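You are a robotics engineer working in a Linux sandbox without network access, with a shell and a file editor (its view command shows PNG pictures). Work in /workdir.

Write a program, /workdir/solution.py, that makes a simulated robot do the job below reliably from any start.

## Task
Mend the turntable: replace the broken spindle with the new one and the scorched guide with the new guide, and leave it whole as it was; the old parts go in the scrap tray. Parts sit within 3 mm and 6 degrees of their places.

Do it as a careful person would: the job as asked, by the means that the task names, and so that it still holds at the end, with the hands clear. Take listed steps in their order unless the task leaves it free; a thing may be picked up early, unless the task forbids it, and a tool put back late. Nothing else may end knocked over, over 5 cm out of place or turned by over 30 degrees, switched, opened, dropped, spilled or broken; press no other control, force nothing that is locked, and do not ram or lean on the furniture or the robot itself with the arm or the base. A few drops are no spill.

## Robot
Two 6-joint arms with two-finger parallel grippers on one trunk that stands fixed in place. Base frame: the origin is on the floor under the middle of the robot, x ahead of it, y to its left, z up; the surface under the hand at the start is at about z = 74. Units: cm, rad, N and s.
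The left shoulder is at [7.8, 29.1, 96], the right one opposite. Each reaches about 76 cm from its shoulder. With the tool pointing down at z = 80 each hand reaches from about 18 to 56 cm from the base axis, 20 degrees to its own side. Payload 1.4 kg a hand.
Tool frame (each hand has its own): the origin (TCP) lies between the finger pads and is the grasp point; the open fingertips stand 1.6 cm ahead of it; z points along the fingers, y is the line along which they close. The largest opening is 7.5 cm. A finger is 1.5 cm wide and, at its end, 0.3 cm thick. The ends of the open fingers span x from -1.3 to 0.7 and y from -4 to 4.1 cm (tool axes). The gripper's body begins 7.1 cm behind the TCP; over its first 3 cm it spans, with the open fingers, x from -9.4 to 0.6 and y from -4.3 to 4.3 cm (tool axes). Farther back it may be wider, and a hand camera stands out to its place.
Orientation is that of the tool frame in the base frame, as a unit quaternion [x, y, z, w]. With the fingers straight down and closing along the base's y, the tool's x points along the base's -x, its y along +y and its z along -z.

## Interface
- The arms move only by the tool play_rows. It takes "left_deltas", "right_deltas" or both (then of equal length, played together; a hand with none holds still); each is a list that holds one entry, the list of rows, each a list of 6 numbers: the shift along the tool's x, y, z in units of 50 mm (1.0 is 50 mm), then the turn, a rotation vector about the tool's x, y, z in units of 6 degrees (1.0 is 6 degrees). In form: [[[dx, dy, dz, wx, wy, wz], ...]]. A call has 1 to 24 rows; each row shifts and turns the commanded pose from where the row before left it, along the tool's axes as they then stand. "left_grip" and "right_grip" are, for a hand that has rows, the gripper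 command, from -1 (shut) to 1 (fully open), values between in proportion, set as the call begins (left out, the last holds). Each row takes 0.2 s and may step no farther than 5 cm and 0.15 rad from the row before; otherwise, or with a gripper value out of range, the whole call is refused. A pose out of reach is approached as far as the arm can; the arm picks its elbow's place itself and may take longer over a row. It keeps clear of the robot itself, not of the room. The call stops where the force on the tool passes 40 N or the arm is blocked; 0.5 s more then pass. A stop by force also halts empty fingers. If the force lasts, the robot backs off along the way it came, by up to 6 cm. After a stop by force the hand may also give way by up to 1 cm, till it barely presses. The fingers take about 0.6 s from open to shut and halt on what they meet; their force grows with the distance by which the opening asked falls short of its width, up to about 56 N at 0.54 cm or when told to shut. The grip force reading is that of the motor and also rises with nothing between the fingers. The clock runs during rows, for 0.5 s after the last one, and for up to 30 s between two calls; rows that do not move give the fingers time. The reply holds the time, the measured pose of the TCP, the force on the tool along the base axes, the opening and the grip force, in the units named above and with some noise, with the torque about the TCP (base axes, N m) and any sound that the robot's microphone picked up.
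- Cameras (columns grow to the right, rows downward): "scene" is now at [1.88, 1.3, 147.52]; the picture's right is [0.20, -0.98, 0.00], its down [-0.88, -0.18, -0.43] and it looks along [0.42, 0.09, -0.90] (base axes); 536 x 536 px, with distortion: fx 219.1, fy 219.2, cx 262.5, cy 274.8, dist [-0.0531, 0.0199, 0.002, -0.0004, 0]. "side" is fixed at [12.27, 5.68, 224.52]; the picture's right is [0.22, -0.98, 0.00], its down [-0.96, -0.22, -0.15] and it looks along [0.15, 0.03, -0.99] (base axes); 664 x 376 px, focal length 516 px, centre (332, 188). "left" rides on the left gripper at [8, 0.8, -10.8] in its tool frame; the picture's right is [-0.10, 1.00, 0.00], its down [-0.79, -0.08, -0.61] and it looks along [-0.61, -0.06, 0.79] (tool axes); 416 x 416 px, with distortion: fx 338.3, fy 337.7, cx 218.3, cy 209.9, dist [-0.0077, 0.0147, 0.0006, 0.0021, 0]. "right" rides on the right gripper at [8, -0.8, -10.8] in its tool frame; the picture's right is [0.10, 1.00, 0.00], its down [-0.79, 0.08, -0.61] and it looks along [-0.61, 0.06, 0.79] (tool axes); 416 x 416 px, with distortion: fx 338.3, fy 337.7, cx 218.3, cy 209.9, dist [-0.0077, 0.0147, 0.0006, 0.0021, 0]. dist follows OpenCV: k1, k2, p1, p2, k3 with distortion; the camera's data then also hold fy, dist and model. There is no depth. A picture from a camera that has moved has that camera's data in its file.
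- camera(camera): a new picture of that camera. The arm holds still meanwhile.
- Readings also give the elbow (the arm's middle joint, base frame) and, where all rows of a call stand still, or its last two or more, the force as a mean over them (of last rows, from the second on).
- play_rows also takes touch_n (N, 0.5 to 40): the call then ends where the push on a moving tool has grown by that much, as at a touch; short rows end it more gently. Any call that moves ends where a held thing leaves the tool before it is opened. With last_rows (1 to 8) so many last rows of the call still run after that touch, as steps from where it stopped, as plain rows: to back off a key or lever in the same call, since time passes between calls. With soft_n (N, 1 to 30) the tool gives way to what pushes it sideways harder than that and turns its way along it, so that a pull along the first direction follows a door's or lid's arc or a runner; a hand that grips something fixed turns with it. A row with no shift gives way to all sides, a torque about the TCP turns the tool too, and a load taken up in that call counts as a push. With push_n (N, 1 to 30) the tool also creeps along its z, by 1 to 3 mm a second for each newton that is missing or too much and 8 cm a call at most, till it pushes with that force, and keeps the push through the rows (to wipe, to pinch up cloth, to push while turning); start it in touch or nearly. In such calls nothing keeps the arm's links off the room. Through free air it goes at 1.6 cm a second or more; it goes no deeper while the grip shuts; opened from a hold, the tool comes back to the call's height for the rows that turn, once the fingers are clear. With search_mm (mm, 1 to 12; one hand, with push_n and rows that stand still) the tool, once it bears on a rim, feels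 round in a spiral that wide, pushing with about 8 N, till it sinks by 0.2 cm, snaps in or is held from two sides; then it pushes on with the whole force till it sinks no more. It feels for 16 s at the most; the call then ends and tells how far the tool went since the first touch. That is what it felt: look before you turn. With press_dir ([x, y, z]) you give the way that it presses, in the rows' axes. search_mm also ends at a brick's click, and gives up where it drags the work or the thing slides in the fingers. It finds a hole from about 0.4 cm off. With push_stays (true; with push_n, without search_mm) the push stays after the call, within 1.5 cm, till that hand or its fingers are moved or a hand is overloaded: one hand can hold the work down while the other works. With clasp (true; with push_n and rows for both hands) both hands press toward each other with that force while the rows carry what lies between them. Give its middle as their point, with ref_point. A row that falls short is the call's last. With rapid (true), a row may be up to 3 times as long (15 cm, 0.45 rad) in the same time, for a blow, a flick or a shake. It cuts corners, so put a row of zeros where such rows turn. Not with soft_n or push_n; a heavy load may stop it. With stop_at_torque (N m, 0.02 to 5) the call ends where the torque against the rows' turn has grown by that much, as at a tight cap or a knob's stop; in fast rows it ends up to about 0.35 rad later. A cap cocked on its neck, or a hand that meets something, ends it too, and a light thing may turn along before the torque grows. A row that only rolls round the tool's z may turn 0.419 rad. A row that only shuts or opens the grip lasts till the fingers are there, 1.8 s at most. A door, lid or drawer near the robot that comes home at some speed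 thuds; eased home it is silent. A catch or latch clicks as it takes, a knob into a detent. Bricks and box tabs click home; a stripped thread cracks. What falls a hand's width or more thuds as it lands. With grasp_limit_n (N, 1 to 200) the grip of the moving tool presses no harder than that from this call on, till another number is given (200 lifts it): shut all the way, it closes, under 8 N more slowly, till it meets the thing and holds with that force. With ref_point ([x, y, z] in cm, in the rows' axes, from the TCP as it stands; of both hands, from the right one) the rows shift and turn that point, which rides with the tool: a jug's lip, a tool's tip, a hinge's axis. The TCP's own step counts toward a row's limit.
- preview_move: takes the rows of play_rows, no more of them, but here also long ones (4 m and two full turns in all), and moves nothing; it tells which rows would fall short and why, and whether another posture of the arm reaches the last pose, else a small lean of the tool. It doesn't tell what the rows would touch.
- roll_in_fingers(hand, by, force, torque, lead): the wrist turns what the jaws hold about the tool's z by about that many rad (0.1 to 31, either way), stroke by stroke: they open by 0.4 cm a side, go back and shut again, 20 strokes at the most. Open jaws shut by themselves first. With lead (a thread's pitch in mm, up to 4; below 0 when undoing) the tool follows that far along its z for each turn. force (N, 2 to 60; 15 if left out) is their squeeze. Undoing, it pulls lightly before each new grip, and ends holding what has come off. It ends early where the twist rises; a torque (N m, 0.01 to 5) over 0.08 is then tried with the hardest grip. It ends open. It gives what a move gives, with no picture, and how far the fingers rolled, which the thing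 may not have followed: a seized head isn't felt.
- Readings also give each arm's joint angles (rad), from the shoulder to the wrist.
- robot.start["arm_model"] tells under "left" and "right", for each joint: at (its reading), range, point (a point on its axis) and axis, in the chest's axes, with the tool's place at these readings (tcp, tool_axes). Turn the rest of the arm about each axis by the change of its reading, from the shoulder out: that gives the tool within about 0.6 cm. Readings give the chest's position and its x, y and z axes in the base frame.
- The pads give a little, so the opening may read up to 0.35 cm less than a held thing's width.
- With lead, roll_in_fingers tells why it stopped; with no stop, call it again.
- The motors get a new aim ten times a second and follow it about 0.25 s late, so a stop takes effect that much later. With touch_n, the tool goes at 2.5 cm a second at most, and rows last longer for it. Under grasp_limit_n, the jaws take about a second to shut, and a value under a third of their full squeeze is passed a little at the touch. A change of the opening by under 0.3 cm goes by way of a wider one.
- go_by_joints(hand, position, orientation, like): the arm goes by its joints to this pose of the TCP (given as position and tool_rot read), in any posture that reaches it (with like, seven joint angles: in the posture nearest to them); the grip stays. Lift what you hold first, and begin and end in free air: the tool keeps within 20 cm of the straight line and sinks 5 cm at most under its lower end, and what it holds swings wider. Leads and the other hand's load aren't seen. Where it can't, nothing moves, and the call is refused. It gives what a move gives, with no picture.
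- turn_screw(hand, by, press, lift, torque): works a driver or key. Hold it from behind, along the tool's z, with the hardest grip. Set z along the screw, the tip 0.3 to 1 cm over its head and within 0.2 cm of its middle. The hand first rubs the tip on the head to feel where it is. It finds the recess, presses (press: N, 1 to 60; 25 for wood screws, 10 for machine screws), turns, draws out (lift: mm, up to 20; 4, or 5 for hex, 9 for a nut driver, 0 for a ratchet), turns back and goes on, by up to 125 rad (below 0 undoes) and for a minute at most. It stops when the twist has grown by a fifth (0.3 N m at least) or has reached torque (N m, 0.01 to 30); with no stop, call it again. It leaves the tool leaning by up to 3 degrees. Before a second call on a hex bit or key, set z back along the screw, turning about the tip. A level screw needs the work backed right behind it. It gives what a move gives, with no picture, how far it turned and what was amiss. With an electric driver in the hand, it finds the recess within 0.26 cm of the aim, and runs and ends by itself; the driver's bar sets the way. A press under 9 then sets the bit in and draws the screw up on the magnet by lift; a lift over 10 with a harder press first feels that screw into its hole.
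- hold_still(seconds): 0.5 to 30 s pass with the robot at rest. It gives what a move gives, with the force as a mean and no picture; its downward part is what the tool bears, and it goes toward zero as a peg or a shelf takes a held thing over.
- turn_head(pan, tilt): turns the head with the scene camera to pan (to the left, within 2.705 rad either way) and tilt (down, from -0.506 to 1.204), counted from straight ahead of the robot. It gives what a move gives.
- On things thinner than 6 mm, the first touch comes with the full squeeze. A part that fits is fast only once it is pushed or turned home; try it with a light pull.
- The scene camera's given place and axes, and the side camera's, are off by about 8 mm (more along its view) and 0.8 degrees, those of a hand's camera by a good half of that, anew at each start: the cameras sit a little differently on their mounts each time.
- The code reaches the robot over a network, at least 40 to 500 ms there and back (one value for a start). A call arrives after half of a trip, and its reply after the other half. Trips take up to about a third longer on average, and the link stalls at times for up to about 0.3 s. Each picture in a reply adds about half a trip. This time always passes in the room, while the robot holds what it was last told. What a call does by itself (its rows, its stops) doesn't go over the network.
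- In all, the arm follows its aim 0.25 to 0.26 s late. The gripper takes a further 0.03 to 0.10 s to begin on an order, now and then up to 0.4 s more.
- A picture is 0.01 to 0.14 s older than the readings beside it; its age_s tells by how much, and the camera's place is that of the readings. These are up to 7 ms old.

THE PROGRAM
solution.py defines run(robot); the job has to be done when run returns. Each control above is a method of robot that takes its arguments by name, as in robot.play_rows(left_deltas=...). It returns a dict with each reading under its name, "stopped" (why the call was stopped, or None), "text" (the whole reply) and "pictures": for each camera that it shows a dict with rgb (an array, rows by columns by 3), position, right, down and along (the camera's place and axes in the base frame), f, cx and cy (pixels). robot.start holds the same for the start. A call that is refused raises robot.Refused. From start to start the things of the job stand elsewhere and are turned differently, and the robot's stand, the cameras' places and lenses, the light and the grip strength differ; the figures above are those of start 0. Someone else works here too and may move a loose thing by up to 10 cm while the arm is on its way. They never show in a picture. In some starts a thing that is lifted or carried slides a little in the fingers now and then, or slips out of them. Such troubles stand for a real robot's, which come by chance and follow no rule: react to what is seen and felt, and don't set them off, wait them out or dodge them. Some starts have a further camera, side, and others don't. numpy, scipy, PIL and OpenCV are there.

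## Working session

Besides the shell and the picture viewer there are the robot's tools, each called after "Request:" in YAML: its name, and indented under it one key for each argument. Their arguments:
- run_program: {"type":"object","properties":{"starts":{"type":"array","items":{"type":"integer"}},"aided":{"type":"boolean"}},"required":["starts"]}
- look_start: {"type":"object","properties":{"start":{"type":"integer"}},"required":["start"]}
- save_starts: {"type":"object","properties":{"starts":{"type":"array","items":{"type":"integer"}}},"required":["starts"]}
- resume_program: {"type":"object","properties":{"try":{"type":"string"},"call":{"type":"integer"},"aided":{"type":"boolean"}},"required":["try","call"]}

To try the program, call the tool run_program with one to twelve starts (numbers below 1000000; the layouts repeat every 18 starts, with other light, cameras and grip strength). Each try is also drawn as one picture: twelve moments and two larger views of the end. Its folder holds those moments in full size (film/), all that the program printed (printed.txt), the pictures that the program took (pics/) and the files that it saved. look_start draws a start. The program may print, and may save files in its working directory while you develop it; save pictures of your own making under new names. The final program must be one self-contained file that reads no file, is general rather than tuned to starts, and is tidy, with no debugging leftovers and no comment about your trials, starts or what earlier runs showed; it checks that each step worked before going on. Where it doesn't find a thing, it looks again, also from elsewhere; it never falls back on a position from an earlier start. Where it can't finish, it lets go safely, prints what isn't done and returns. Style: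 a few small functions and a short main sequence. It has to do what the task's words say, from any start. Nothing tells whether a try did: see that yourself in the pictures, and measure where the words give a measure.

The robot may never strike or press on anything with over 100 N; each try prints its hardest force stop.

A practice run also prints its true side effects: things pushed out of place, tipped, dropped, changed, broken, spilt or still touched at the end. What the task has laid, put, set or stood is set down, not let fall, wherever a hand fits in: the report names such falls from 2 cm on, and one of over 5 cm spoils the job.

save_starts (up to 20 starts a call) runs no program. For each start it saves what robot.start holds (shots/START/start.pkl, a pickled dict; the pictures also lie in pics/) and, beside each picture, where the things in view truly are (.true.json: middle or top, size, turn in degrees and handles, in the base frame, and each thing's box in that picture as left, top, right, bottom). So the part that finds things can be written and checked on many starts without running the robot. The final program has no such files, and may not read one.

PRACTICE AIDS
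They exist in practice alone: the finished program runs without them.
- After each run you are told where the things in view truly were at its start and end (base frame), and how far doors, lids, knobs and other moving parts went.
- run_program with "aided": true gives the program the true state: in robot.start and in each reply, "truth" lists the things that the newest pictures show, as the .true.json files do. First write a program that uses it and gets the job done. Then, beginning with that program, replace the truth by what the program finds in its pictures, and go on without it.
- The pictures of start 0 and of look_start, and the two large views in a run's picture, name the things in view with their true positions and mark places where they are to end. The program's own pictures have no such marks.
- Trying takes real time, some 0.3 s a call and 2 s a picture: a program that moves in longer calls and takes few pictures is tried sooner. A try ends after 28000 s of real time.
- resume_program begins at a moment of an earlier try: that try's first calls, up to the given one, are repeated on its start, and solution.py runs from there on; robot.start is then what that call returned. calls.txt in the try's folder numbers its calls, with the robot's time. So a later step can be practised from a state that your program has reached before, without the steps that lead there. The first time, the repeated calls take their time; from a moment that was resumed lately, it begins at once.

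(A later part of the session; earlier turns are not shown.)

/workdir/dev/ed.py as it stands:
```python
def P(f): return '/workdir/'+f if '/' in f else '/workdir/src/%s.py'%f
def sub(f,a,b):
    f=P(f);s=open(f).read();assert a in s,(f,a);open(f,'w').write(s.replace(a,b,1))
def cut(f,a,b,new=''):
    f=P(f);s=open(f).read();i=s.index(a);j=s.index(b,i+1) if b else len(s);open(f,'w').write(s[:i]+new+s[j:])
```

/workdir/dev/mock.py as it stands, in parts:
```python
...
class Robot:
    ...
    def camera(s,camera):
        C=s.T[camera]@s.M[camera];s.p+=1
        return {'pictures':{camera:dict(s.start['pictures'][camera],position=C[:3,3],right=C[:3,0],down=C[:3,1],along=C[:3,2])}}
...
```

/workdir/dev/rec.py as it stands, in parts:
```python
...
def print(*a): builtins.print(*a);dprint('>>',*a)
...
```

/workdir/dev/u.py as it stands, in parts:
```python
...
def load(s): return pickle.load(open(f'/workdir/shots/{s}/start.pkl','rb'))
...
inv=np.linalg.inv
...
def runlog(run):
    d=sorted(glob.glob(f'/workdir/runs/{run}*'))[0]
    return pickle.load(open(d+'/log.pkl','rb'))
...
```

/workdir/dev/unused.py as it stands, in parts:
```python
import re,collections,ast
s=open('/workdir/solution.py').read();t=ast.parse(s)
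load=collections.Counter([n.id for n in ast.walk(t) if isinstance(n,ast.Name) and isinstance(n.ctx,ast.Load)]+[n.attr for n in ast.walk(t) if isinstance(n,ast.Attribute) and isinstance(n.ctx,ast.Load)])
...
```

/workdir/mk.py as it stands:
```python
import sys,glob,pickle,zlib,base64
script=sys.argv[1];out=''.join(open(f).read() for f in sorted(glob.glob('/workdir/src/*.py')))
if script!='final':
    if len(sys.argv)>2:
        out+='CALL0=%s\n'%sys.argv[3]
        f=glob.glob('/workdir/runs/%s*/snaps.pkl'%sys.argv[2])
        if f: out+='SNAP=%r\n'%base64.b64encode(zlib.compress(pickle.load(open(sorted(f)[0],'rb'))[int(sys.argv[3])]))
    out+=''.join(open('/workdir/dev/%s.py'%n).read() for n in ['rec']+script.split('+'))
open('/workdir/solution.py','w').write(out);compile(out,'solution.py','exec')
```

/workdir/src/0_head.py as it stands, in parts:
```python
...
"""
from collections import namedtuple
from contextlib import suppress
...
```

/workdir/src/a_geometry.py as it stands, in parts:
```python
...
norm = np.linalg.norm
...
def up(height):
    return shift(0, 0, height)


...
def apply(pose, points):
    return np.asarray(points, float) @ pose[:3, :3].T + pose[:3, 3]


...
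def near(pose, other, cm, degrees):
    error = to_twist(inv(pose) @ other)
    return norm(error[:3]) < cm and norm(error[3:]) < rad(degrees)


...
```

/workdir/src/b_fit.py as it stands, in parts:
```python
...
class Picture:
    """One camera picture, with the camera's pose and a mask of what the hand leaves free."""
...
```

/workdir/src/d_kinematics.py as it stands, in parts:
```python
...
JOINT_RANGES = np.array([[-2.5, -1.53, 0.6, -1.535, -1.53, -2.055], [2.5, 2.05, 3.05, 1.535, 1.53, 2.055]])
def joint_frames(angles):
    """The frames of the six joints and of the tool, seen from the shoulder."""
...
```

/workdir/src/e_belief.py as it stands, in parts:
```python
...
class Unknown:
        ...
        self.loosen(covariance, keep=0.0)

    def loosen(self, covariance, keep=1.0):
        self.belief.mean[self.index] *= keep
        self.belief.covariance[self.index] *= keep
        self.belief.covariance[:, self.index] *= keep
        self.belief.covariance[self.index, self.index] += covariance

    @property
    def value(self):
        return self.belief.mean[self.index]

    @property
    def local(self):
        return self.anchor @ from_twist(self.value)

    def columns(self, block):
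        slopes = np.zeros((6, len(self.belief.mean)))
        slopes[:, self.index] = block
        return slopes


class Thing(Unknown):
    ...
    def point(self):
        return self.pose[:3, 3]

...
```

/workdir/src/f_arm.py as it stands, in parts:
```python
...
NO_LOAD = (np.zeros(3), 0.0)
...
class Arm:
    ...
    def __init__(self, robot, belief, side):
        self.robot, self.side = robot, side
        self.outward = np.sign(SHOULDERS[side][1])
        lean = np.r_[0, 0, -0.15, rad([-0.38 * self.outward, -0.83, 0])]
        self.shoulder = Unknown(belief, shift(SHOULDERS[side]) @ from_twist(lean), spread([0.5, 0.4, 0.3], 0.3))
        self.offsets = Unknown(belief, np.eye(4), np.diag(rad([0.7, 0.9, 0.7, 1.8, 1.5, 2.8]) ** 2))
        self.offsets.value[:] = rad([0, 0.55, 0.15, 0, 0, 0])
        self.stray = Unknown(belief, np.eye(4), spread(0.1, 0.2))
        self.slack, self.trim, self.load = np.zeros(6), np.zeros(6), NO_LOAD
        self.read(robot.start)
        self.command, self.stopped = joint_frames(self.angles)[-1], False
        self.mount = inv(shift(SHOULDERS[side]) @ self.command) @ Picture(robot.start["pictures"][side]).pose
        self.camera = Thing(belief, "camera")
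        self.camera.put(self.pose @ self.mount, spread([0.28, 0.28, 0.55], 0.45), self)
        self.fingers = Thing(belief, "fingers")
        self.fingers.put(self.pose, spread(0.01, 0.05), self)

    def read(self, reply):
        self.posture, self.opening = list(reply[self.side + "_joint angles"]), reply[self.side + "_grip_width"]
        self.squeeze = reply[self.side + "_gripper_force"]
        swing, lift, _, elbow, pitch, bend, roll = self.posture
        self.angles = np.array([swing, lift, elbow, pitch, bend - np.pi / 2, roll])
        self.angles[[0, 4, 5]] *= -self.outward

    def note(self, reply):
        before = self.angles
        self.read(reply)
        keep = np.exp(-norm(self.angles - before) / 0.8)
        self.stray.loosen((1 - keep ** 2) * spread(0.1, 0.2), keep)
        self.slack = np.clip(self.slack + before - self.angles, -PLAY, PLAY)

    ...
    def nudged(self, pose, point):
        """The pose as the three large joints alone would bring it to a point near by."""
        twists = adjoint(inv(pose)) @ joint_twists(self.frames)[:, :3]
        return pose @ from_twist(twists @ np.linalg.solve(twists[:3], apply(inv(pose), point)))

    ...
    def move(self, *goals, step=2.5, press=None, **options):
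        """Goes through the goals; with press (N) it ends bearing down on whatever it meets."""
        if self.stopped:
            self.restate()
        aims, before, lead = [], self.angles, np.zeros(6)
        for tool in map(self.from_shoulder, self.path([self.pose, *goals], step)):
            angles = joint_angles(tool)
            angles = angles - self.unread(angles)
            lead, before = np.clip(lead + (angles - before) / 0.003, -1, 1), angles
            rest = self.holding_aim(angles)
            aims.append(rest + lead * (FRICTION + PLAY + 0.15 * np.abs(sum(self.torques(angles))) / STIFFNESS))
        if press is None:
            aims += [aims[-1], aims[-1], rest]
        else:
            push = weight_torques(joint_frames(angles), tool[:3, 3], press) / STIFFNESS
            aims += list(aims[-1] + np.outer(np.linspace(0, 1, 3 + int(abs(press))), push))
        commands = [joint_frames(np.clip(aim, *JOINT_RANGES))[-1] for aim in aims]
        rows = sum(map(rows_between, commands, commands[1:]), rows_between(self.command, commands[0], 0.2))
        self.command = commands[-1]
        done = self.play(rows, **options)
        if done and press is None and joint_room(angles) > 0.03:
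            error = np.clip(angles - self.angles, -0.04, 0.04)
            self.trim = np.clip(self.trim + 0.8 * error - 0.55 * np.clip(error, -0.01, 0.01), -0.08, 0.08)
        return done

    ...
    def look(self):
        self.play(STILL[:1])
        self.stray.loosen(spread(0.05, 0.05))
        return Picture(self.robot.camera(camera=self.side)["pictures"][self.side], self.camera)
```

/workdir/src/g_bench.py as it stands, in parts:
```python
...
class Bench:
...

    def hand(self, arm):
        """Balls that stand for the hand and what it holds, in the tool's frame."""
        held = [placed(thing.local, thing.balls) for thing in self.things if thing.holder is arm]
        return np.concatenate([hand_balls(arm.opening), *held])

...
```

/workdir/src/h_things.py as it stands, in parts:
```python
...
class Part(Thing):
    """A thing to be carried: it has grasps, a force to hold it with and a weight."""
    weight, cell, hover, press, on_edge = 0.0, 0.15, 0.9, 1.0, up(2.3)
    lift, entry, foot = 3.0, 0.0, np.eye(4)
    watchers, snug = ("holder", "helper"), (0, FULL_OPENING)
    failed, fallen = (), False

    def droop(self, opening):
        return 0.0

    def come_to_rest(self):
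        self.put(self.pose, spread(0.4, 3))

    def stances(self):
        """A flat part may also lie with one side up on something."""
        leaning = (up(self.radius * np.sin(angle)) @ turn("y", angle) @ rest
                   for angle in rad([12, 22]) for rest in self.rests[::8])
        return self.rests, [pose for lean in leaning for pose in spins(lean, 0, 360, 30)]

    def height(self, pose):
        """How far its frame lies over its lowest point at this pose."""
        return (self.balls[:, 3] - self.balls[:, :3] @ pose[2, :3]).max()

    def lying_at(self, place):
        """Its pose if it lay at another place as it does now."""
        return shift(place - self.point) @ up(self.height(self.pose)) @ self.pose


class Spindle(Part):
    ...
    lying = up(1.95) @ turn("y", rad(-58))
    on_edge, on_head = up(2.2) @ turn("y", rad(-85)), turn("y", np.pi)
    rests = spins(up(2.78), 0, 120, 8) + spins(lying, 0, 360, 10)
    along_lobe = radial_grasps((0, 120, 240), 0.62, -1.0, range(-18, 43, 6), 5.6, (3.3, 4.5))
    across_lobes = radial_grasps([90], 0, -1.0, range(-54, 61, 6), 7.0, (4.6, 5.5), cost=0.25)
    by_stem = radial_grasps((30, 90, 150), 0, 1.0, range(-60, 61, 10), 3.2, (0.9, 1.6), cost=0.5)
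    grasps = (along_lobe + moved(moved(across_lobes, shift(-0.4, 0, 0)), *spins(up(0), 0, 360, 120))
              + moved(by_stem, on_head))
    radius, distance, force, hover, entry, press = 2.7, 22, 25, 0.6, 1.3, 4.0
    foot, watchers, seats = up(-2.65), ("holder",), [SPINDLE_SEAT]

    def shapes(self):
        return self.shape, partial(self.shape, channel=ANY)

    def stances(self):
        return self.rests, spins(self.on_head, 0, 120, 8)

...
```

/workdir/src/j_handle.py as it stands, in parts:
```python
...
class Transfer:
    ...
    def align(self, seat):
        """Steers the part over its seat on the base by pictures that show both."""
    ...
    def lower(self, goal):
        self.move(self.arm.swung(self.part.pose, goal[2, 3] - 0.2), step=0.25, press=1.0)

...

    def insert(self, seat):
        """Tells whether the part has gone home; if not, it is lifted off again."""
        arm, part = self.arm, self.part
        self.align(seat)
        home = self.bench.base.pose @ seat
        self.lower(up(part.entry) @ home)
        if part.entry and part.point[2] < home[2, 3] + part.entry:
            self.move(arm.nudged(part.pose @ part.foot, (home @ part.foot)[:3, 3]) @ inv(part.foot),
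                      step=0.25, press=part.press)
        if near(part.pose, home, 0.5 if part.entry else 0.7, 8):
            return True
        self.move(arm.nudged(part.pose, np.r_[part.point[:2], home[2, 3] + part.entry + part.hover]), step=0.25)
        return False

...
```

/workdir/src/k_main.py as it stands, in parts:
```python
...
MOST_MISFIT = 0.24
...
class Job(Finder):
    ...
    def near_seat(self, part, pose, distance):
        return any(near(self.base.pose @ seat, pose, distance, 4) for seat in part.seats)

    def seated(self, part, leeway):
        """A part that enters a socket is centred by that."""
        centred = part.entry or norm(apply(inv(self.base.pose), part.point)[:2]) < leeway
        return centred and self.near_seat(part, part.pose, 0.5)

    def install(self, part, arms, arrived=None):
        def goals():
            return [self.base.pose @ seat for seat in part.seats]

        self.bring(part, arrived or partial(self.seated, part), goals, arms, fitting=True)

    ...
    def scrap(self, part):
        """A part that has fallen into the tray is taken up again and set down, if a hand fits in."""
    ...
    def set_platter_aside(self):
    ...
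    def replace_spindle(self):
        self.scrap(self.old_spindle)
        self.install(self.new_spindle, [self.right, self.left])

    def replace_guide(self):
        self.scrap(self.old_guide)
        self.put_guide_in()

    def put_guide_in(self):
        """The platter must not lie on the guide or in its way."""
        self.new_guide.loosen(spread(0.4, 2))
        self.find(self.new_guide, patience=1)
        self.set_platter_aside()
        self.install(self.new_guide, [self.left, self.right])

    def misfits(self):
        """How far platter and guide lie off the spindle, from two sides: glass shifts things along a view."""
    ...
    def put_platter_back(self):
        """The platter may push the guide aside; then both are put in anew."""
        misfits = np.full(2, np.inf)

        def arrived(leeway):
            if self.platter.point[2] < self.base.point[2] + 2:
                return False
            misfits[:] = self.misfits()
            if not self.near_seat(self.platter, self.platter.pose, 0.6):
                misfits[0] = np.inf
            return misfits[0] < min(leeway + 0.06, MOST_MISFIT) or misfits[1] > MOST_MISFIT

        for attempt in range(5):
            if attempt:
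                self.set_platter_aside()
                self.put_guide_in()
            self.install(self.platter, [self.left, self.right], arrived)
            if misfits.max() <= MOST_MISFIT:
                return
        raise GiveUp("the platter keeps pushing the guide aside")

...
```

```bash
cd /workdir/dev && cat > t.py <<'E'
from u import *
for d in sorted(glob.glob('/workdir/runs/04[1-4]*')):
    try: L=pickle.load(open(d+'/log.pkl','rb'))
    except Exception as e: print(d,'no log');continue
    print(d[-11:],[(i,o['heard']) for i,(n,k,o) in enumerate(L) if o.get('heard')])
L=runlog('044_start64')
print(L[196][2]['text']);print(L[196][2].keys())
for i in range(195,201):
    n,k,o=L[i];print(i,len(k.get('left_deltas',[[]])[0]),o['left_joint angles'],o['left_tool_rot'],o['stopped'])
print(np.round(L[198][1]['left_deltas'][0],2));print(np.round(L[199][1]['left_deltas'][0],2));print(L[198][2]['text'][:600])
E
python t.py | cut -c1-260; cat ../src/d_kinematics.py; grep -n "^#19[5-9]\|^#20[01]" ../runs/044_start64/dbg.txt; ls ../runs | grep -v "^04" | tail -30 | tr '\n' ' '
```

```text
/041_start9 []
/042_start1 [(92, 'pop'), (142, 'snap'), (156, 'pop'), (182, 'snap')]
042_start11 [(93, 'pop'), (141, 'snap')]
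042_start12 [(105, 'pop'), (158, 'snap'), (174, 'pop'), (230, 'snap'), (246, 'pop'), (266, 'snap')]
042_start13 [(93, 'pop'), (154, 'snap'), (171, 'pop'), (191, 'snap')]
042_start15 [(95, 'pop'), (173, 'snap'), (192, 'pop'), (219, 'snap'), (238, 'pop'), (260, 'snap')]
042_start16 [(115, 'pop'), (161, 'snap')]
/042_start9 [(89, 'pop'), (136, 'snap')]
043_start20 [(124, 'pop'), (168, 'snap')]
043_start21 [(94, 'pop'), (138, 'snap')]
043_start22 [(93, 'pop'), (142, 'snap')]
043_start23 [(96, 'pop'), (144, 'snap')]
043_start26 [(90, 'pop'), (135, 'snap')]
043_start27 [(141, 'pop'), (199, 'snap')]
043_start32 [(96, 'pop'), (144, 'snap')]
043_start34 [(93, 'pop'), (144, 'snap')]
043_start36 [(160, 'pop'), (250, 'snap')]
044_start37 [(93, 'pop'), (145, 'snap')]
044_start42 [(92, 'pop'), (154, 'snap')]
044_start43 [(91, 'pop'), (146, 'snap')]
044_start45 [(97, 'pop'), (257, 'snap')]
044_start46 [(101, 'pop'), (323, 'snap')]
044_start47 [(93, 'pop'), (147, 'snap')]
044_start48 [(88, 'pop'), (131, 'snap')]
044_start49 [(90, 'pop'), (133, 'snap')]
044_start51 [(107, 'pop'), (149, 'snap')]
044_start53 [(90, 'pop'), (145, 'snap')]
044_start64 [(93, 'pop'), (196, 'snap'), (200, 'pop')]
044_start82 [(90, 'pop'), (360, 'snap')]
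t: 373.2
left_position: [47.92, 12.8, 80.98]
left_tool_rot: [-0.27, 0.958, -0.028, -0.097]
left_contact_force: [-8.2, 2.5, 3.4]
left_ft_torque: [-0.15, -0.1, 0.05]
left_grip_width: 5.21
left_gripper_force: 21.5
left_joint angles: [0.265, 1.157, 0.0, 0.77, 1.354, 1.422, 0.805]
left_elbow: [31.19, 23.11, 106.61]
right_position: [32.64, -42.81, 97.21]
right_tool_rot: [0.203, 0.978, -0.032, 0.023]
right_contact_force: [0.3, -0.7, 0.2]
right_ft_torque: [-0.01, 0.01, 0.0]
right_grip_width: 7.02
right_gripper_force: 0.2
right_joint angles: [-0.417, 0.202, 0.0, 1.625, 1.255, 1.623, -0.009]
right_elbow: [12.7, -33.01, 121.9]
left joints allow a turn about the tool's z of: [2.967, -1.222]
chest position: [-0.01, -0.0, 95.99]
chest axes: [[1.0, 0.0, 0.0], [0.0, 1.0, 0.0], [0.0, 0.0, 1.0]]
heard: snap
dict_keys(['stopped', 'text', 't', 'left_position', 'left_tool_rot', 'left_contact_force', 'left_ft_torque', 'left_grip_width', 'left_gripper_force', 'left_joint angles', 'left_elbow', 'right_position', 'right_tool_rot', 'right_contact_force', 'right_ft_torque
195 9 [0.267, 1.117, 0.0, 0.798, 1.356, 1.419, 0.805] [-0.269, 0.958, -0.032, -0.093] None
196 11 [0.265, 1.157, 0.0, 0.77, 1.354, 1.422, 0.805] [-0.27, 0.958, -0.028, -0.097] None
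197 2 [0.265, 1.154, 0.0, 0.77, 1.356, 1.419, 0.805] [-0.269, 0.958, -0.03, -0.098] None
198 24 [0.255, 1.236, 0.0, 0.613, 1.497, 1.429, 0.792] [-0.271, 0.955, -0.01, -0.124] None
199 7 [0.253, 1.258, 0.0, 0.595, 1.496, 1.412, 0.761] [-0.256, 0.958, -0.018, -0.128] None
200 24 [-0.431, 0.225, 0.0, 1.592, 1.292, 1.569, 0.03] [-0.227, 0.974, 0.003, 0.017] None
[[ 0.03 -0.01 -0.13  0.06  0.02  0.  ]
 [ 0.03 -0.01 -0.13  0.06  0.02  0.  ]
 [ 0.03 -0.01 -0.13  0.06  0.02  0.  ]
 [-0.02  0.04  0.02 -0.08  0.04  0.  ]
 [-0.02  0.02 -0.07 -0.02 -0.02  0.02]
 [-0.01  0.01 -0.07 -0.02 -0.02  0.  ]
 [-0.01  0.01 -0.07 -0.02 -0.02 -0.  ]
 [-0.    0.   -0.07 -0.   -0.   -0.  ]
 [-0.    0.   -0.07 -0.   -0.   -0.  ]
 [ 0.01  0.   -0.04 -0.    0.   -0.  ]
 [ 0.02  0.02 -0.02 -0.04  0.04 -0.01]
 [ 0.03  0.04  0.01 -0.08  0.08 -0.01]
 [ 0.03  0.04  0.01 -0.08  0.08 -0.02]
 [ 0.03  0.03  0.01 -0.08  0.08 -0.01]
 [-0.    0.    0.02 -0.02  0.02 -0.  ]
 [-0.    0.    0.02 -0.02  0.02 -0.  ]
 [-0.    0.01  0.03 -0.02  0.02 -0.  ]
 [-0.    0.01  0.03 -0.03  0.03 -0.  ]
 [-0.    0.01  0.04 -0.03  0.03 -0.01]
 [-0.    0.01  0.04 -0.03  0.03 -0.01]
 [-0.    0.01  0.05 -0.04  0.04 -0.01]
 [-0.    0.01  0.06 -0.05  0.05 -0.01]
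 [-0.    0.01  0.08 -0.06  0.06 -0.01]
 [-0.    0.02  0.1  -0.07  0.08 -0.01]]
[[-0.    0.02  0.14 -0.11  0.11 -0.02]
 [-0.01  0.06  0.35 -0.27  0.27 -0.05]
 [-0.    0.    0.01 -0.01  0.01 -0.  ]
 [ 0.01 -0.05 -0.36  0.28 -0.28  0.05]
 [ 0.    0.    0.   -0.   -0.   -0.  ]
 [ 0.    0.    0.   -0.   -0.   -0.  ]
 [ 0.06 -0.06  0.07  0.02  0.14 -0.07]]
t: 380.4
left_position: [47.57, 13.55, 81.44]
left_tool_rot: [-0.271, 0.955, -0.01, -0.124]
left_contact_force: [-9.4, 2.1, 0.8]
left_ft_torque: [-0.23, -0.14, 0.1]
left_grip_width: 7.02
left_gripper_force: 0.0
left_joint angles: [0.255, 1.236, 0.0, 0.613, 1.497, 1.429, 0.792]
left_elbow: [32.1, 23.2, 104.71]
right_position: [32.64, -42.81, 97.21]
right_tool_rot: [0.203, 0.978, -0.032, 0.023]
right_contact_force: [0.5, -0.6, 0.5]
right_ft_torque: [0.01, 0.0, 0.02]
right_grip_width: 7.02
right_gripper_force: 0.0
right_joint angles: [-0.417, 0.202, 0.0, 1.625, 1.255, 1.623, -0.009]
right_elbow: 
# ---------------------------------------------------------------- arm kinematics

SHOULDERS = {"left": np.array([6.0, 30.0, 96.0]), "right": np.array([6.0, -30.0, 96.0])}
JOINT_AXES = "zyyyxz"
LINKS = np.array([[2, 0, 0], [0, 0, 26.4], [-6, 0, 24.5], [0, 0, 7.4], [0, 0, 0], [4.4, 0, 16.63]])
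LINK_WEIGHTS = np.array([0.0, 14.0, 10.0, 6.0, 3.0, 7.0])
JOINT_RANGES = np.array([[-2.5, -1.53, 0.6, -1.535, -1.53, -2.055], [2.5, 2.05, 3.05, 1.535, 1.53, 2.055]])


def joint_frames(angles):
    """The frames of the six joints and of the tool, seen from the shoulder."""
    frames = [np.eye(4)]
    for axis, angle, link in zip(JOINT_AXES, angles, LINKS):
        frames[-1] = frames[-1] @ turn(axis, angle)
        frames.append(frames[-1] @ shift(link))
    return np.array(frames)


def joint_angles(tool):
    """Joint angles for a tool pose seen from the shoulder; past its reach the arm comes out stretched."""
    wrist = apply(tool, -LINKS[5])
    swing = heading(wrist)
    x, y, z = (turn("z", -swing) @ tool)[:3, :3].T
    pitch = np.arctan2(z[0], z[2]) % (2 * np.pi)
    up = np.array([-np.cos(pitch), 0, np.sin(pitch)])
    out = norm(wrist[:2]) - LINKS[0, 0] - LINKS[3, 2] * np.sin(pitch)
    high = wrist[2] - LINKS[3, 2] * np.cos(pitch)
    upper, lower, span = norm(LINKS[1]), norm(LINKS[2]), np.hypot(out, high)
    cosines = np.array([upper ** 2 + span ** 2 - lower ** 2, span ** 2 - upper ** 2 - lower ** 2])
    lift, bend = np.arccos(np.clip(cosines / (2 * upper * np.array([span, lower])), -1, 1))
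    shoulder, elbow = np.arctan2(out, high) - lift, bend - np.arctan2(LINKS[2, 0], LINKS[2, 2])
    return np.array([swing, shoulder, elbow, pitch - shoulder - elbow, -np.arcsin(np.clip(z[1], -1, 1)),
                     np.arctan2(y @ up, -x @ up)])


def joint_room(angles):
    return min((angles - JOINT_RANGES[0]).min(), (JOINT_RANGES[1] - angles).min())


def joint_twists(frames):
    """The twist that each joint gives, as columns, in the frame in which the frames are given."""
    axes = frames[np.arange(6), :3, ["xyz".index(axis) for axis in JOINT_AXES]]
    return np.c_[np.cross(frames[:6, :3, 3], axes), axes].T


def weight_torques(frames, point, weight):
    """Joint torques (N m) from a weight (N) at a point."""
    return joint_twists(frames).T @ np.r_[-UP, np.cross(point, -UP)] * weight / 100


def own_torques(frames):
    middles = (frames[:-1, :3, 3] + frames[1:, :3, 3]) / 2
    return sum(weight_torques(frames, middles[i], LINK_WEIGHTS[i]) * (np.arange(6) <= i) for i in range(6))


144:#195 t370 l to [46.9 13.1 82.1] err [-0.02  0.01 -0.11] [0.  0.1 0. ] trim 6 Fz 1.3 w 5.21 1.0  
145:#196 t373 l to [47.  13.1 81. ] err [ 0.06  0.05 -0.22] [ 0.2 -0.1 -0. ] trim 6 Fz 3.4 w 5.21 4.0  snap
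146:#199 t382 l to [47.7 13.4 87.2] err [-1.01  0.32 -6.46] [-0.1  3.7 -1.4] trim 6 Fz 3.5 w 6.99   
147:#201 t389 l to [32. 42. 97.] err [-0.09  0.23  0.32] [ 0.2 -0.8  0.4] trim 3 Fz -0.1 w 7.02   
024_start4 025_start18 026_start4 026_start8 027_start4 027_start8 028_start4 029_start4 030_start4 030_start8 031_start4 032_start4 033_start4 034_start4 035_start3 035_start4 035_start5 035_start8 036_start3 036_start4 036_start5 036_start8 037_start4 038_start4 039_start0 039_start1 039_start10 039_start14 039_start17 039_start2 
```

```bash
cd /workdir/dev && cat rec.py z0.py
```

```text
import pickle, time
np.set_printoptions(precision=2, suppress=True, linewidth=190)
import builtins
_out=open('dbg.txt','w')
def dprint(*a): builtins.print(*a,file=_out,flush=True)
def print(*a): builtins.print(*a);dprint('>>',*a)
SNAP=globals().get('SNAP')
BENCH=[]
def plain(v): return isinstance(v,(np.ndarray,float,int,bool,str,np.generic,type(None))) or type(v) in (tuple,list) and all(map(plain,v))
def objects(b):
    O={'bench':b,'belief':b.belief}
    for a in (b.left,b.right):
        O[a.side]=a
        for k,v in vars(a).items():
            if isinstance(v,Unknown): O[a.side+k]=v
    for t in b.things: O[t.name]=t
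    return O
def snapshot(b):
    return pickle.dumps({n:{k:(('arm',v.side) if isinstance(v,Arm) else v) for k,v in vars(o).items() if (plain(v) or isinstance(v,Arm)) and k not in ('balls','solids','rests')} for n,o in objects(b).items()})
def restore(b):
    if not SNAP: return False
    import base64,zlib
    D=pickle.loads(zlib.decompress(base64.b64decode(SNAP)))
    for n,o in objects(b).items():
        for k,v in D.get(n,{}).items():
            if n=='belief':
                cur=getattr(o,k);cur[tuple(slice(0,m) for m in v.shape)]=v
            else: setattr(o,k,getattr(b,v[1]) if type(v) is tuple and len(v)==2 and isinstance(v[0],str) and v[0]=='arm' else v)
    return True
_binit=Bench.__init__
def binit(self,r): _binit(self,r);BENCH.append(self)
Bench.__init__=binit
class Rec:
    def __init__(s,r):
        s._r=r;s.start=dict(r.start);s.log=[('start',{},s.start)];s.Refused=r.Refused;s.last=r.start;s.truth={};s.note(r.start);s.snaps={};s.n0=globals().get('CALL0',0)
        if s.start['t']>1:
            if not SNAP:
                for h in ('left','right'): s.start.update(r.go_by_joints(hand=h,position=s.start[h+'_position'],orientation=s.start[h+'_tool_rot']));s.n0+=1
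            s.start['pictures']={h:r.camera(camera=h)['pictures'][h] for h in ('left','right')};s.n0+=2
        s.log+=[('none',{},{})]*s.n0
    def note(s,o): s.truth.update({t['name']:t for t in o.get('truth',[])})
    def snap(s):
        if BENCH: s.snaps[len(s.log)-1]=snapshot(BENCH[0])
    def __getattr__(s,n):
        def f(**k):
            o=getattr(s._r,n)(**k);s.log.append((n,k,o));s.last=o;s.note(o);return o
        return f
    def save(s):
        s.snap();pickle.dump(s.log,open('log.pkl','wb'));pickle.dump(s.snaps,open('snaps.pkl','wb'))
    def tr(s,*names):
        for t in s.last.get('truth',[]):
            if t['name'] in names: dprint('    TRUE',t['name'],t['centre'],'yaw',t['yaw'],'tilt',t['tilt'],t['foot_top_z'])
def run(robot):
    r=Rec(robot)
    try: main(r)
    except Exception as e:
        import traceback;dprint(traceback.format_exc());print('EXC',repr(e)[:200])
    finally: r.save()
DBG={'n':0,'obs':[]}
def pstr(P): return '%s yaw %.1f tilt %.1f'%(P[:3,3],np.degrees(yaw(P)),np.degrees(tilt(P)))
_measure,_observe,_look,_move=measure,observe,Arm.look,Arm.move
def measure(*a):
    out=_measure(*a);DBG['m']=out;return out
def observe(picture,thing,shape,free):
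    ok=_observe(picture,thing,shape,free);fit,(sl,prior,ch,post)=DBG['m'];E=shape(inv(fit.pose)[:3,3]);usual=shape==getattr(thing,'shape',shape)
    DBG['obs'].append(dict(n=picture.n,name=thing.name,ok=ok,fit=fit.pose,share=fit.share,cam=picture.camera.pose,pose=thing.pose,prior=prior,change=ch,pts=E.points,free=np.packbits(free>.5),usual=usual))
    tr={t['name']:t for t in picture.truth}.get(thing.name)
    b=BENCH[0];rel='rel %s'%apply(inv(b.base.pose),thing.point) if thing is not b.base and norm(thing.point-b.base.point)<9 else ''
    if thing.name!='fingers' and (usual or ok): dprint('   pic',picture.n,picture.camera.holder.side[0],thing.name,('OK' if ok else 'NO')+'*'*(not usual),'%.2f/%d chi %.0f'%(fit.share,fit.count,ch@inv(prior)@ch),pstr(thing.pose),rel,'TRUE %s %s %s'%(tr['centre'],tr['yaw'],tr['tilt']) if tr else '')
    return ok
def look_(self):
    p=_look(self);p.n=len(self.robot.log)-1;p.truth=self.robot.last.get('truth',[]);self.robot.last['cam']=self.camera.pose;self.robot.last['mount']=self.camera.local;self.robot.last['opening']=self.opening;self.robot.log[0][2]['obs']=DBG['obs'];return p
def move_(self,*g,**k):
    self.robot.snap();ok=_move(self,*g,**k);e=to_twist(self.pose@inv(g[-1]));o=self.robot.last
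    dprint('#%d t%.0f'%(len(self.robot.log)-1,o['t']),self.side[0],'to',g[-1][:3,3].round(1),'err',self.pose[:3,3]-g[-1][:3,3],np.degrees(e[3:]).round(1),'trim %.0f'%(abs(self.trim).max()*1e3),'Fz',o[self.side+'_contact_force'][2],'w',self.opening,k.get('press',''),'' if ok else 'STOP %s'%self.robot.log[-2][2].get('stopped'),o.get('heard') or '',*[l for l in o['text'].split('\n') if 'leant' in l])
    return ok
Arm.look,Arm.move=look_,move_
if 'Job' in globals():
    _mis,_sig=Job.misfits,Finder.sighting
    def mis(self):
        o=_mis(self);T=self.left.robot.truth;dprint('>> MISFIT',np.array(o),[T[n]['centre'] for n in ('glass platter','new guide') if n in T]);return o
    def sig(self,p,t):
        o=_sig(self,p,t);f=DBG['m'][0];dprint('   sight',p.n,t.name,'%.2f/%d'%(f.share,f.count),'NONE' if o is None else pstr(inv(self.base.pose)@o));return o
    Job.misfits,Finder.sighting=mis,sig
def main(r):
    b=Job(r);steps=[b.survey,b.set_platter_aside,b.find_old_guide,b.replace_spindle,b.replace_guide,b.put_platter_back,b.check_scrap,b.clear_hands]
    b.stage=0;restore(b)
    for i in range(b.stage,len(steps)):
        b.stage=i;dprint('=====',steps[i].__name__,len(r.log)-1);steps[i]()
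```

```bash
cd /workdir/dev && cat > e.py <<'E'
from ed import *
sub('0_head','from collections','import re\nfrom collections')
sub('f_arm','''        self.slack, self.trim, self.load = np.zeros(6), np.zeros(6), NO_LOAD
''','''        self.slack, self.trim, self.load, self.last_sound = np.zeros(6), np.zeros(6), NO_LOAD, (0.0, "")
''')
sub('f_arm','''    def note(self, reply):
        before = self.angles
        self.read(reply)
''','''    def listen(self, reply):
        for sound in re.findall("snap|pop", str(reply.get("heard"))):
            self.last_sound = (reply["t"], sound)

    def note(self, reply):
        before = self.angles
        self.read(reply)
        self.listen(reply)
''')
sub('f_arm','''        return Picture(self.robot.camera(camera=self.side)["pictures"][self.side], self.camera)
''','''        reply = self.robot.camera(camera=self.side)
        self.listen(reply)
        return Picture(reply["pictures"][self.side], self.camera)
''')
sub('f_arm','''joint_frames(np.clip(aim, *JOINT_RANGES))[-1]''','''joint_frames(within_range(aim))[-1]''')
sub('d_kinematics','''def joint_twists(''','''def within_range(angles):
    """Where the elbow cannot stretch so far, shoulder and wrist make up for it."""
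    lack = max(JOINT_RANGES[0, 2] - angles[2], 0)
    return np.clip(angles + lack * np.array([0, -0.49, 1, -0.51, 0, 0]), *JOINT_RANGES)


def joint_twists(''')
sub('g_bench','''    def hand(self, arm):
''','''    @property
    def snapped(self):
        """A spindle snaps as it goes home on the shaft, and pops as it comes off."""
        return max(self.left.last_sound, self.right.last_sound)[1] == "snap"

    def hand(self, arm):
''')
cut('j_handle','''    def insert(self, seat):''','''        self.move(arm.nudged(part.pose, np.r_''','''    def press_home(self, home):
        """Presses a part that has entered its socket till it snaps in: the deeper it is, the harder."""
        arm, part = self.arm, self.part
        for force, height in ((4, part.entry), (8, 0.5), (13, 0.5)):
            if part.point[2] < home[2, 3] + height and not self.bench.snapped:
                foot = arm.nudged(part.pose @ part.foot, (home @ part.foot)[:3, 3])
                self.move(foot @ inv(part.foot), step=0.25, press=force)

    def insert(self, seat):
        """Tells whether the part has gone home; if not, it is lifted off again."""
        arm, part = self.arm, self.part
        self.align(seat)
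        home = self.bench.base.pose @ seat
        self.lower(up(part.entry) @ home)
        if part.entry:
            self.press_home(home)
        if near(part.pose, home, 0.5 if part.entry else 0.7, 8):
            return True
''')
sub('h_things','''    weight, cell, hover, press, on_edge = 0.0, 0.15, 0.9, 1.0, up(2.3)''','''    weight, cell, hover, on_edge = 0.0, 0.15, 0.9, up(2.3)''')
sub('h_things','''hover, entry, press = 2.7, 22, 25, 0.6, 1.3, 4.0''','''hover, entry = 2.7, 22, 25, 0.6, 1.3''')
cut('k_main','''    def seated(''','''    def install(''','''    def seated(self, part, leeway):
        """A part that snaps into a socket is centred by that."""
        centred = self.snapped if part.entry else norm(apply(inv(self.base.pose), part.point)[:2]) < leeway
        return centred and self.near_seat(part, part.pose, 0.5)

''')
sub('k_main','''        self.scrap(self.old_spindle)
        self.install(self.new_spindle, [self.right, self.left])
''','''        self.scrap(self.old_spindle)
        self.put_spindle_in()

    def put_spindle_in(self):
        self.install(self.new_spindle, [self.right, self.left])
''')
sub('k_main','''            if attempt:
                self.set_platter_aside()
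                self.put_guide_in()
''','''            if attempt or not self.snapped:
                self.set_platter_aside()
                self.put_spindle_in()
                self.put_guide_in()
''')
sub('k_main','''            if misfits.max() <= MOST_MISFIT:
''','''            if misfits.max() <= MOST_MISFIT and self.snapped:
''')
E
python e.py; cat > t.py <<'E'
from u import *
L=runlog('044_start64');print(L[194][0],list(L[194][2].keys()))
for d in sorted(glob.glob('/workdir/runs/03[5-9]*')+glob.glob('/workdir/runs/040*')):
    try: L=pickle.load(open(d+'/log.pkl','rb'))
    except Exception as e: print(d,'no log');continue
    print(d[-11:],[(i,n[:3],o['heard']) for i,(n,k,o) in enumerate(L) if o.get('heard')])
E
python t.py | cut -c1-330
```

```text
camera ['stopped', 'text', 'taken', 'truth', 'pictures', 'cam', 'mount', 'opening']
/035_start3 [(77, 'pla', 'pop'), (117, 'pla', 'snap')]
/035_start4 [(67, 'pla', 'pop'), (104, 'pla', 'snap')]
/035_start5 [(69, 'pla', 'pop')]
/035_start8 [(71, 'pla', 'pop'), (112, 'pla', 'snap')]
/036_start3 [(69, 'pla', 'pop'), (134, 'pla', 'snap')]
/036_start4 [(69, 'pla', 'pop'), (181, 'pla', 'snap')]
/036_start5 [(67, 'pla', 'pop'), (205, 'pla', 'snap')]
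/036_start8 [(92, 'pla', 'pop'), (125, 'pla', 'snap')]
/037_start4 []
/038_start4 []
/039_start0 [(92, 'pla', 'pop'), (157, 'pla', 'snap'), (173, 'pla', 'pop'), (185, 'pla', 'snap')]
/039_start1 [(94, 'pla', 'pop'), (161, 'pla', 'snap'), (177, 'pla', 'pop'), (203, 'pla', 'snap')]
039_start10 [(87, 'pla', 'pop')]
039_start14 [(89, 'pla', 'pop'), (162, 'pla', 'snap'), (179, 'pla', 'pop'), (199, 'pla', 'snap'), (214, 'pla', 'pop'), (227, 'pla', 'snap')]
039_start17 []
/039_start2 [(114, 'pla', 'pop'), (160, 'pla', 'snap')]
/040_start1 [(96, 'pla', 'pop'), (152, 'pla', 'snap'), (169, 'pla', 'pop'), (199, 'pla', 'snap')]
040_start10 [(92, 'pla', 'pop'), (164, 'pla', 'snap'), (183, 'pla', 'pop'), (205, 'pla', 'snap')]
040_start17 [(98, 'pla', 'pop'), (141, 'pla', 'snap'), (158, 'pla', 'pop'), (181, 'pla', 'snap')]
/040_start6 [(91, 'pla', 'pop'), (240, 'pla', 'snap')]
/040_start7 [(94, 'pla', 'pop'), (139, 'pla', 'snap'), (155, 'pla', 'pop'), (304, 'pla', 'snap')]
/040_start9 [(88, 'pla', 'pop'), (131, 'pla', 'snap')]
```

```bash
cd /workdir/dev && cat > e.py <<'E'
from ed import *
sub('f_arm','''    def listen(self, reply):
        for sound in re.findall("snap|pop", str(reply.get("heard"))):
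            self.last_sound = (reply["t"], sound)

''','')
sub('f_arm','''        self.read(reply)
        self.listen(reply)
''','''        self.read(reply)
        for sound in re.findall("snap|pop", str(reply.get("heard"))):
            self.last_sound = (reply["t"], sound)
''')
sub('f_arm','''        reply = self.robot.camera(camera=self.side)
        self.listen(reply)
        return Picture(reply["pictures"][self.side], self.camera)
''','''        return Picture(self.robot.camera(camera=self.side)["pictures"][self.side], self.camera)
''')
sub('g_bench','[1] == "snap"','[1] != "pop"')
sub('j_handle','''            if part.point[2] < home[2, 3] + height and not self.bench.snapped:
                foot = arm.nudged(part.pose @ part.foot, (home @ part.foot)[:3, 3])
                self.move(foot @ inv(part.foot), step=0.25, press=force)
''','''            if part.point[2] < home[2, 3] + height:
                foot = arm.nudged(part.pose @ part.foot, (home @ part.foot)[:3, 3])
                self.move(foot @ inv(part.foot), step=0.25, press=force)
            if self.bench.snapped:
                return
''')
E
python e.py; cd ..; python mk.py z0; cat dev/sm.py; df -h /workdir | tail -1; du -sh runs
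```

```text
"""one line per run: calls per stage, platter grips"""
from u import *
import sys,re
for d in sorted(glob.glob('/workdir/runs/%s*'%sys.argv[1])):
    t=open(d+'/dbg.txt').read();n=[int(x) for x in re.findall(r'^===== \w+ (\d+)',t,re.M)];L=pickle.load(open(d+'/log.pkl','rb'))
    g=[(i,o['left_grip_width']) for i,(m,k,o) in enumerate(L) if k.get('left_grip')==-1 and k.get('grasp_limit_n')==200]
    print(d.split('/')[-1],np.diff(n+[len(L)]),'grips',''.join(('>' if j and i-g[j-1][0]<6 else ' ')+'%.2f'%w for j,(i,w) in enumerate(g)),'leant',sum('leant' in o.get('text','') for m,k,o in L),'stops',t.count('STOP'),[o['heard'] for m,k,o in L if o.get('heard')])
/dev/vda        252G  7.2G   74G   9% /
5.5G	runs
```

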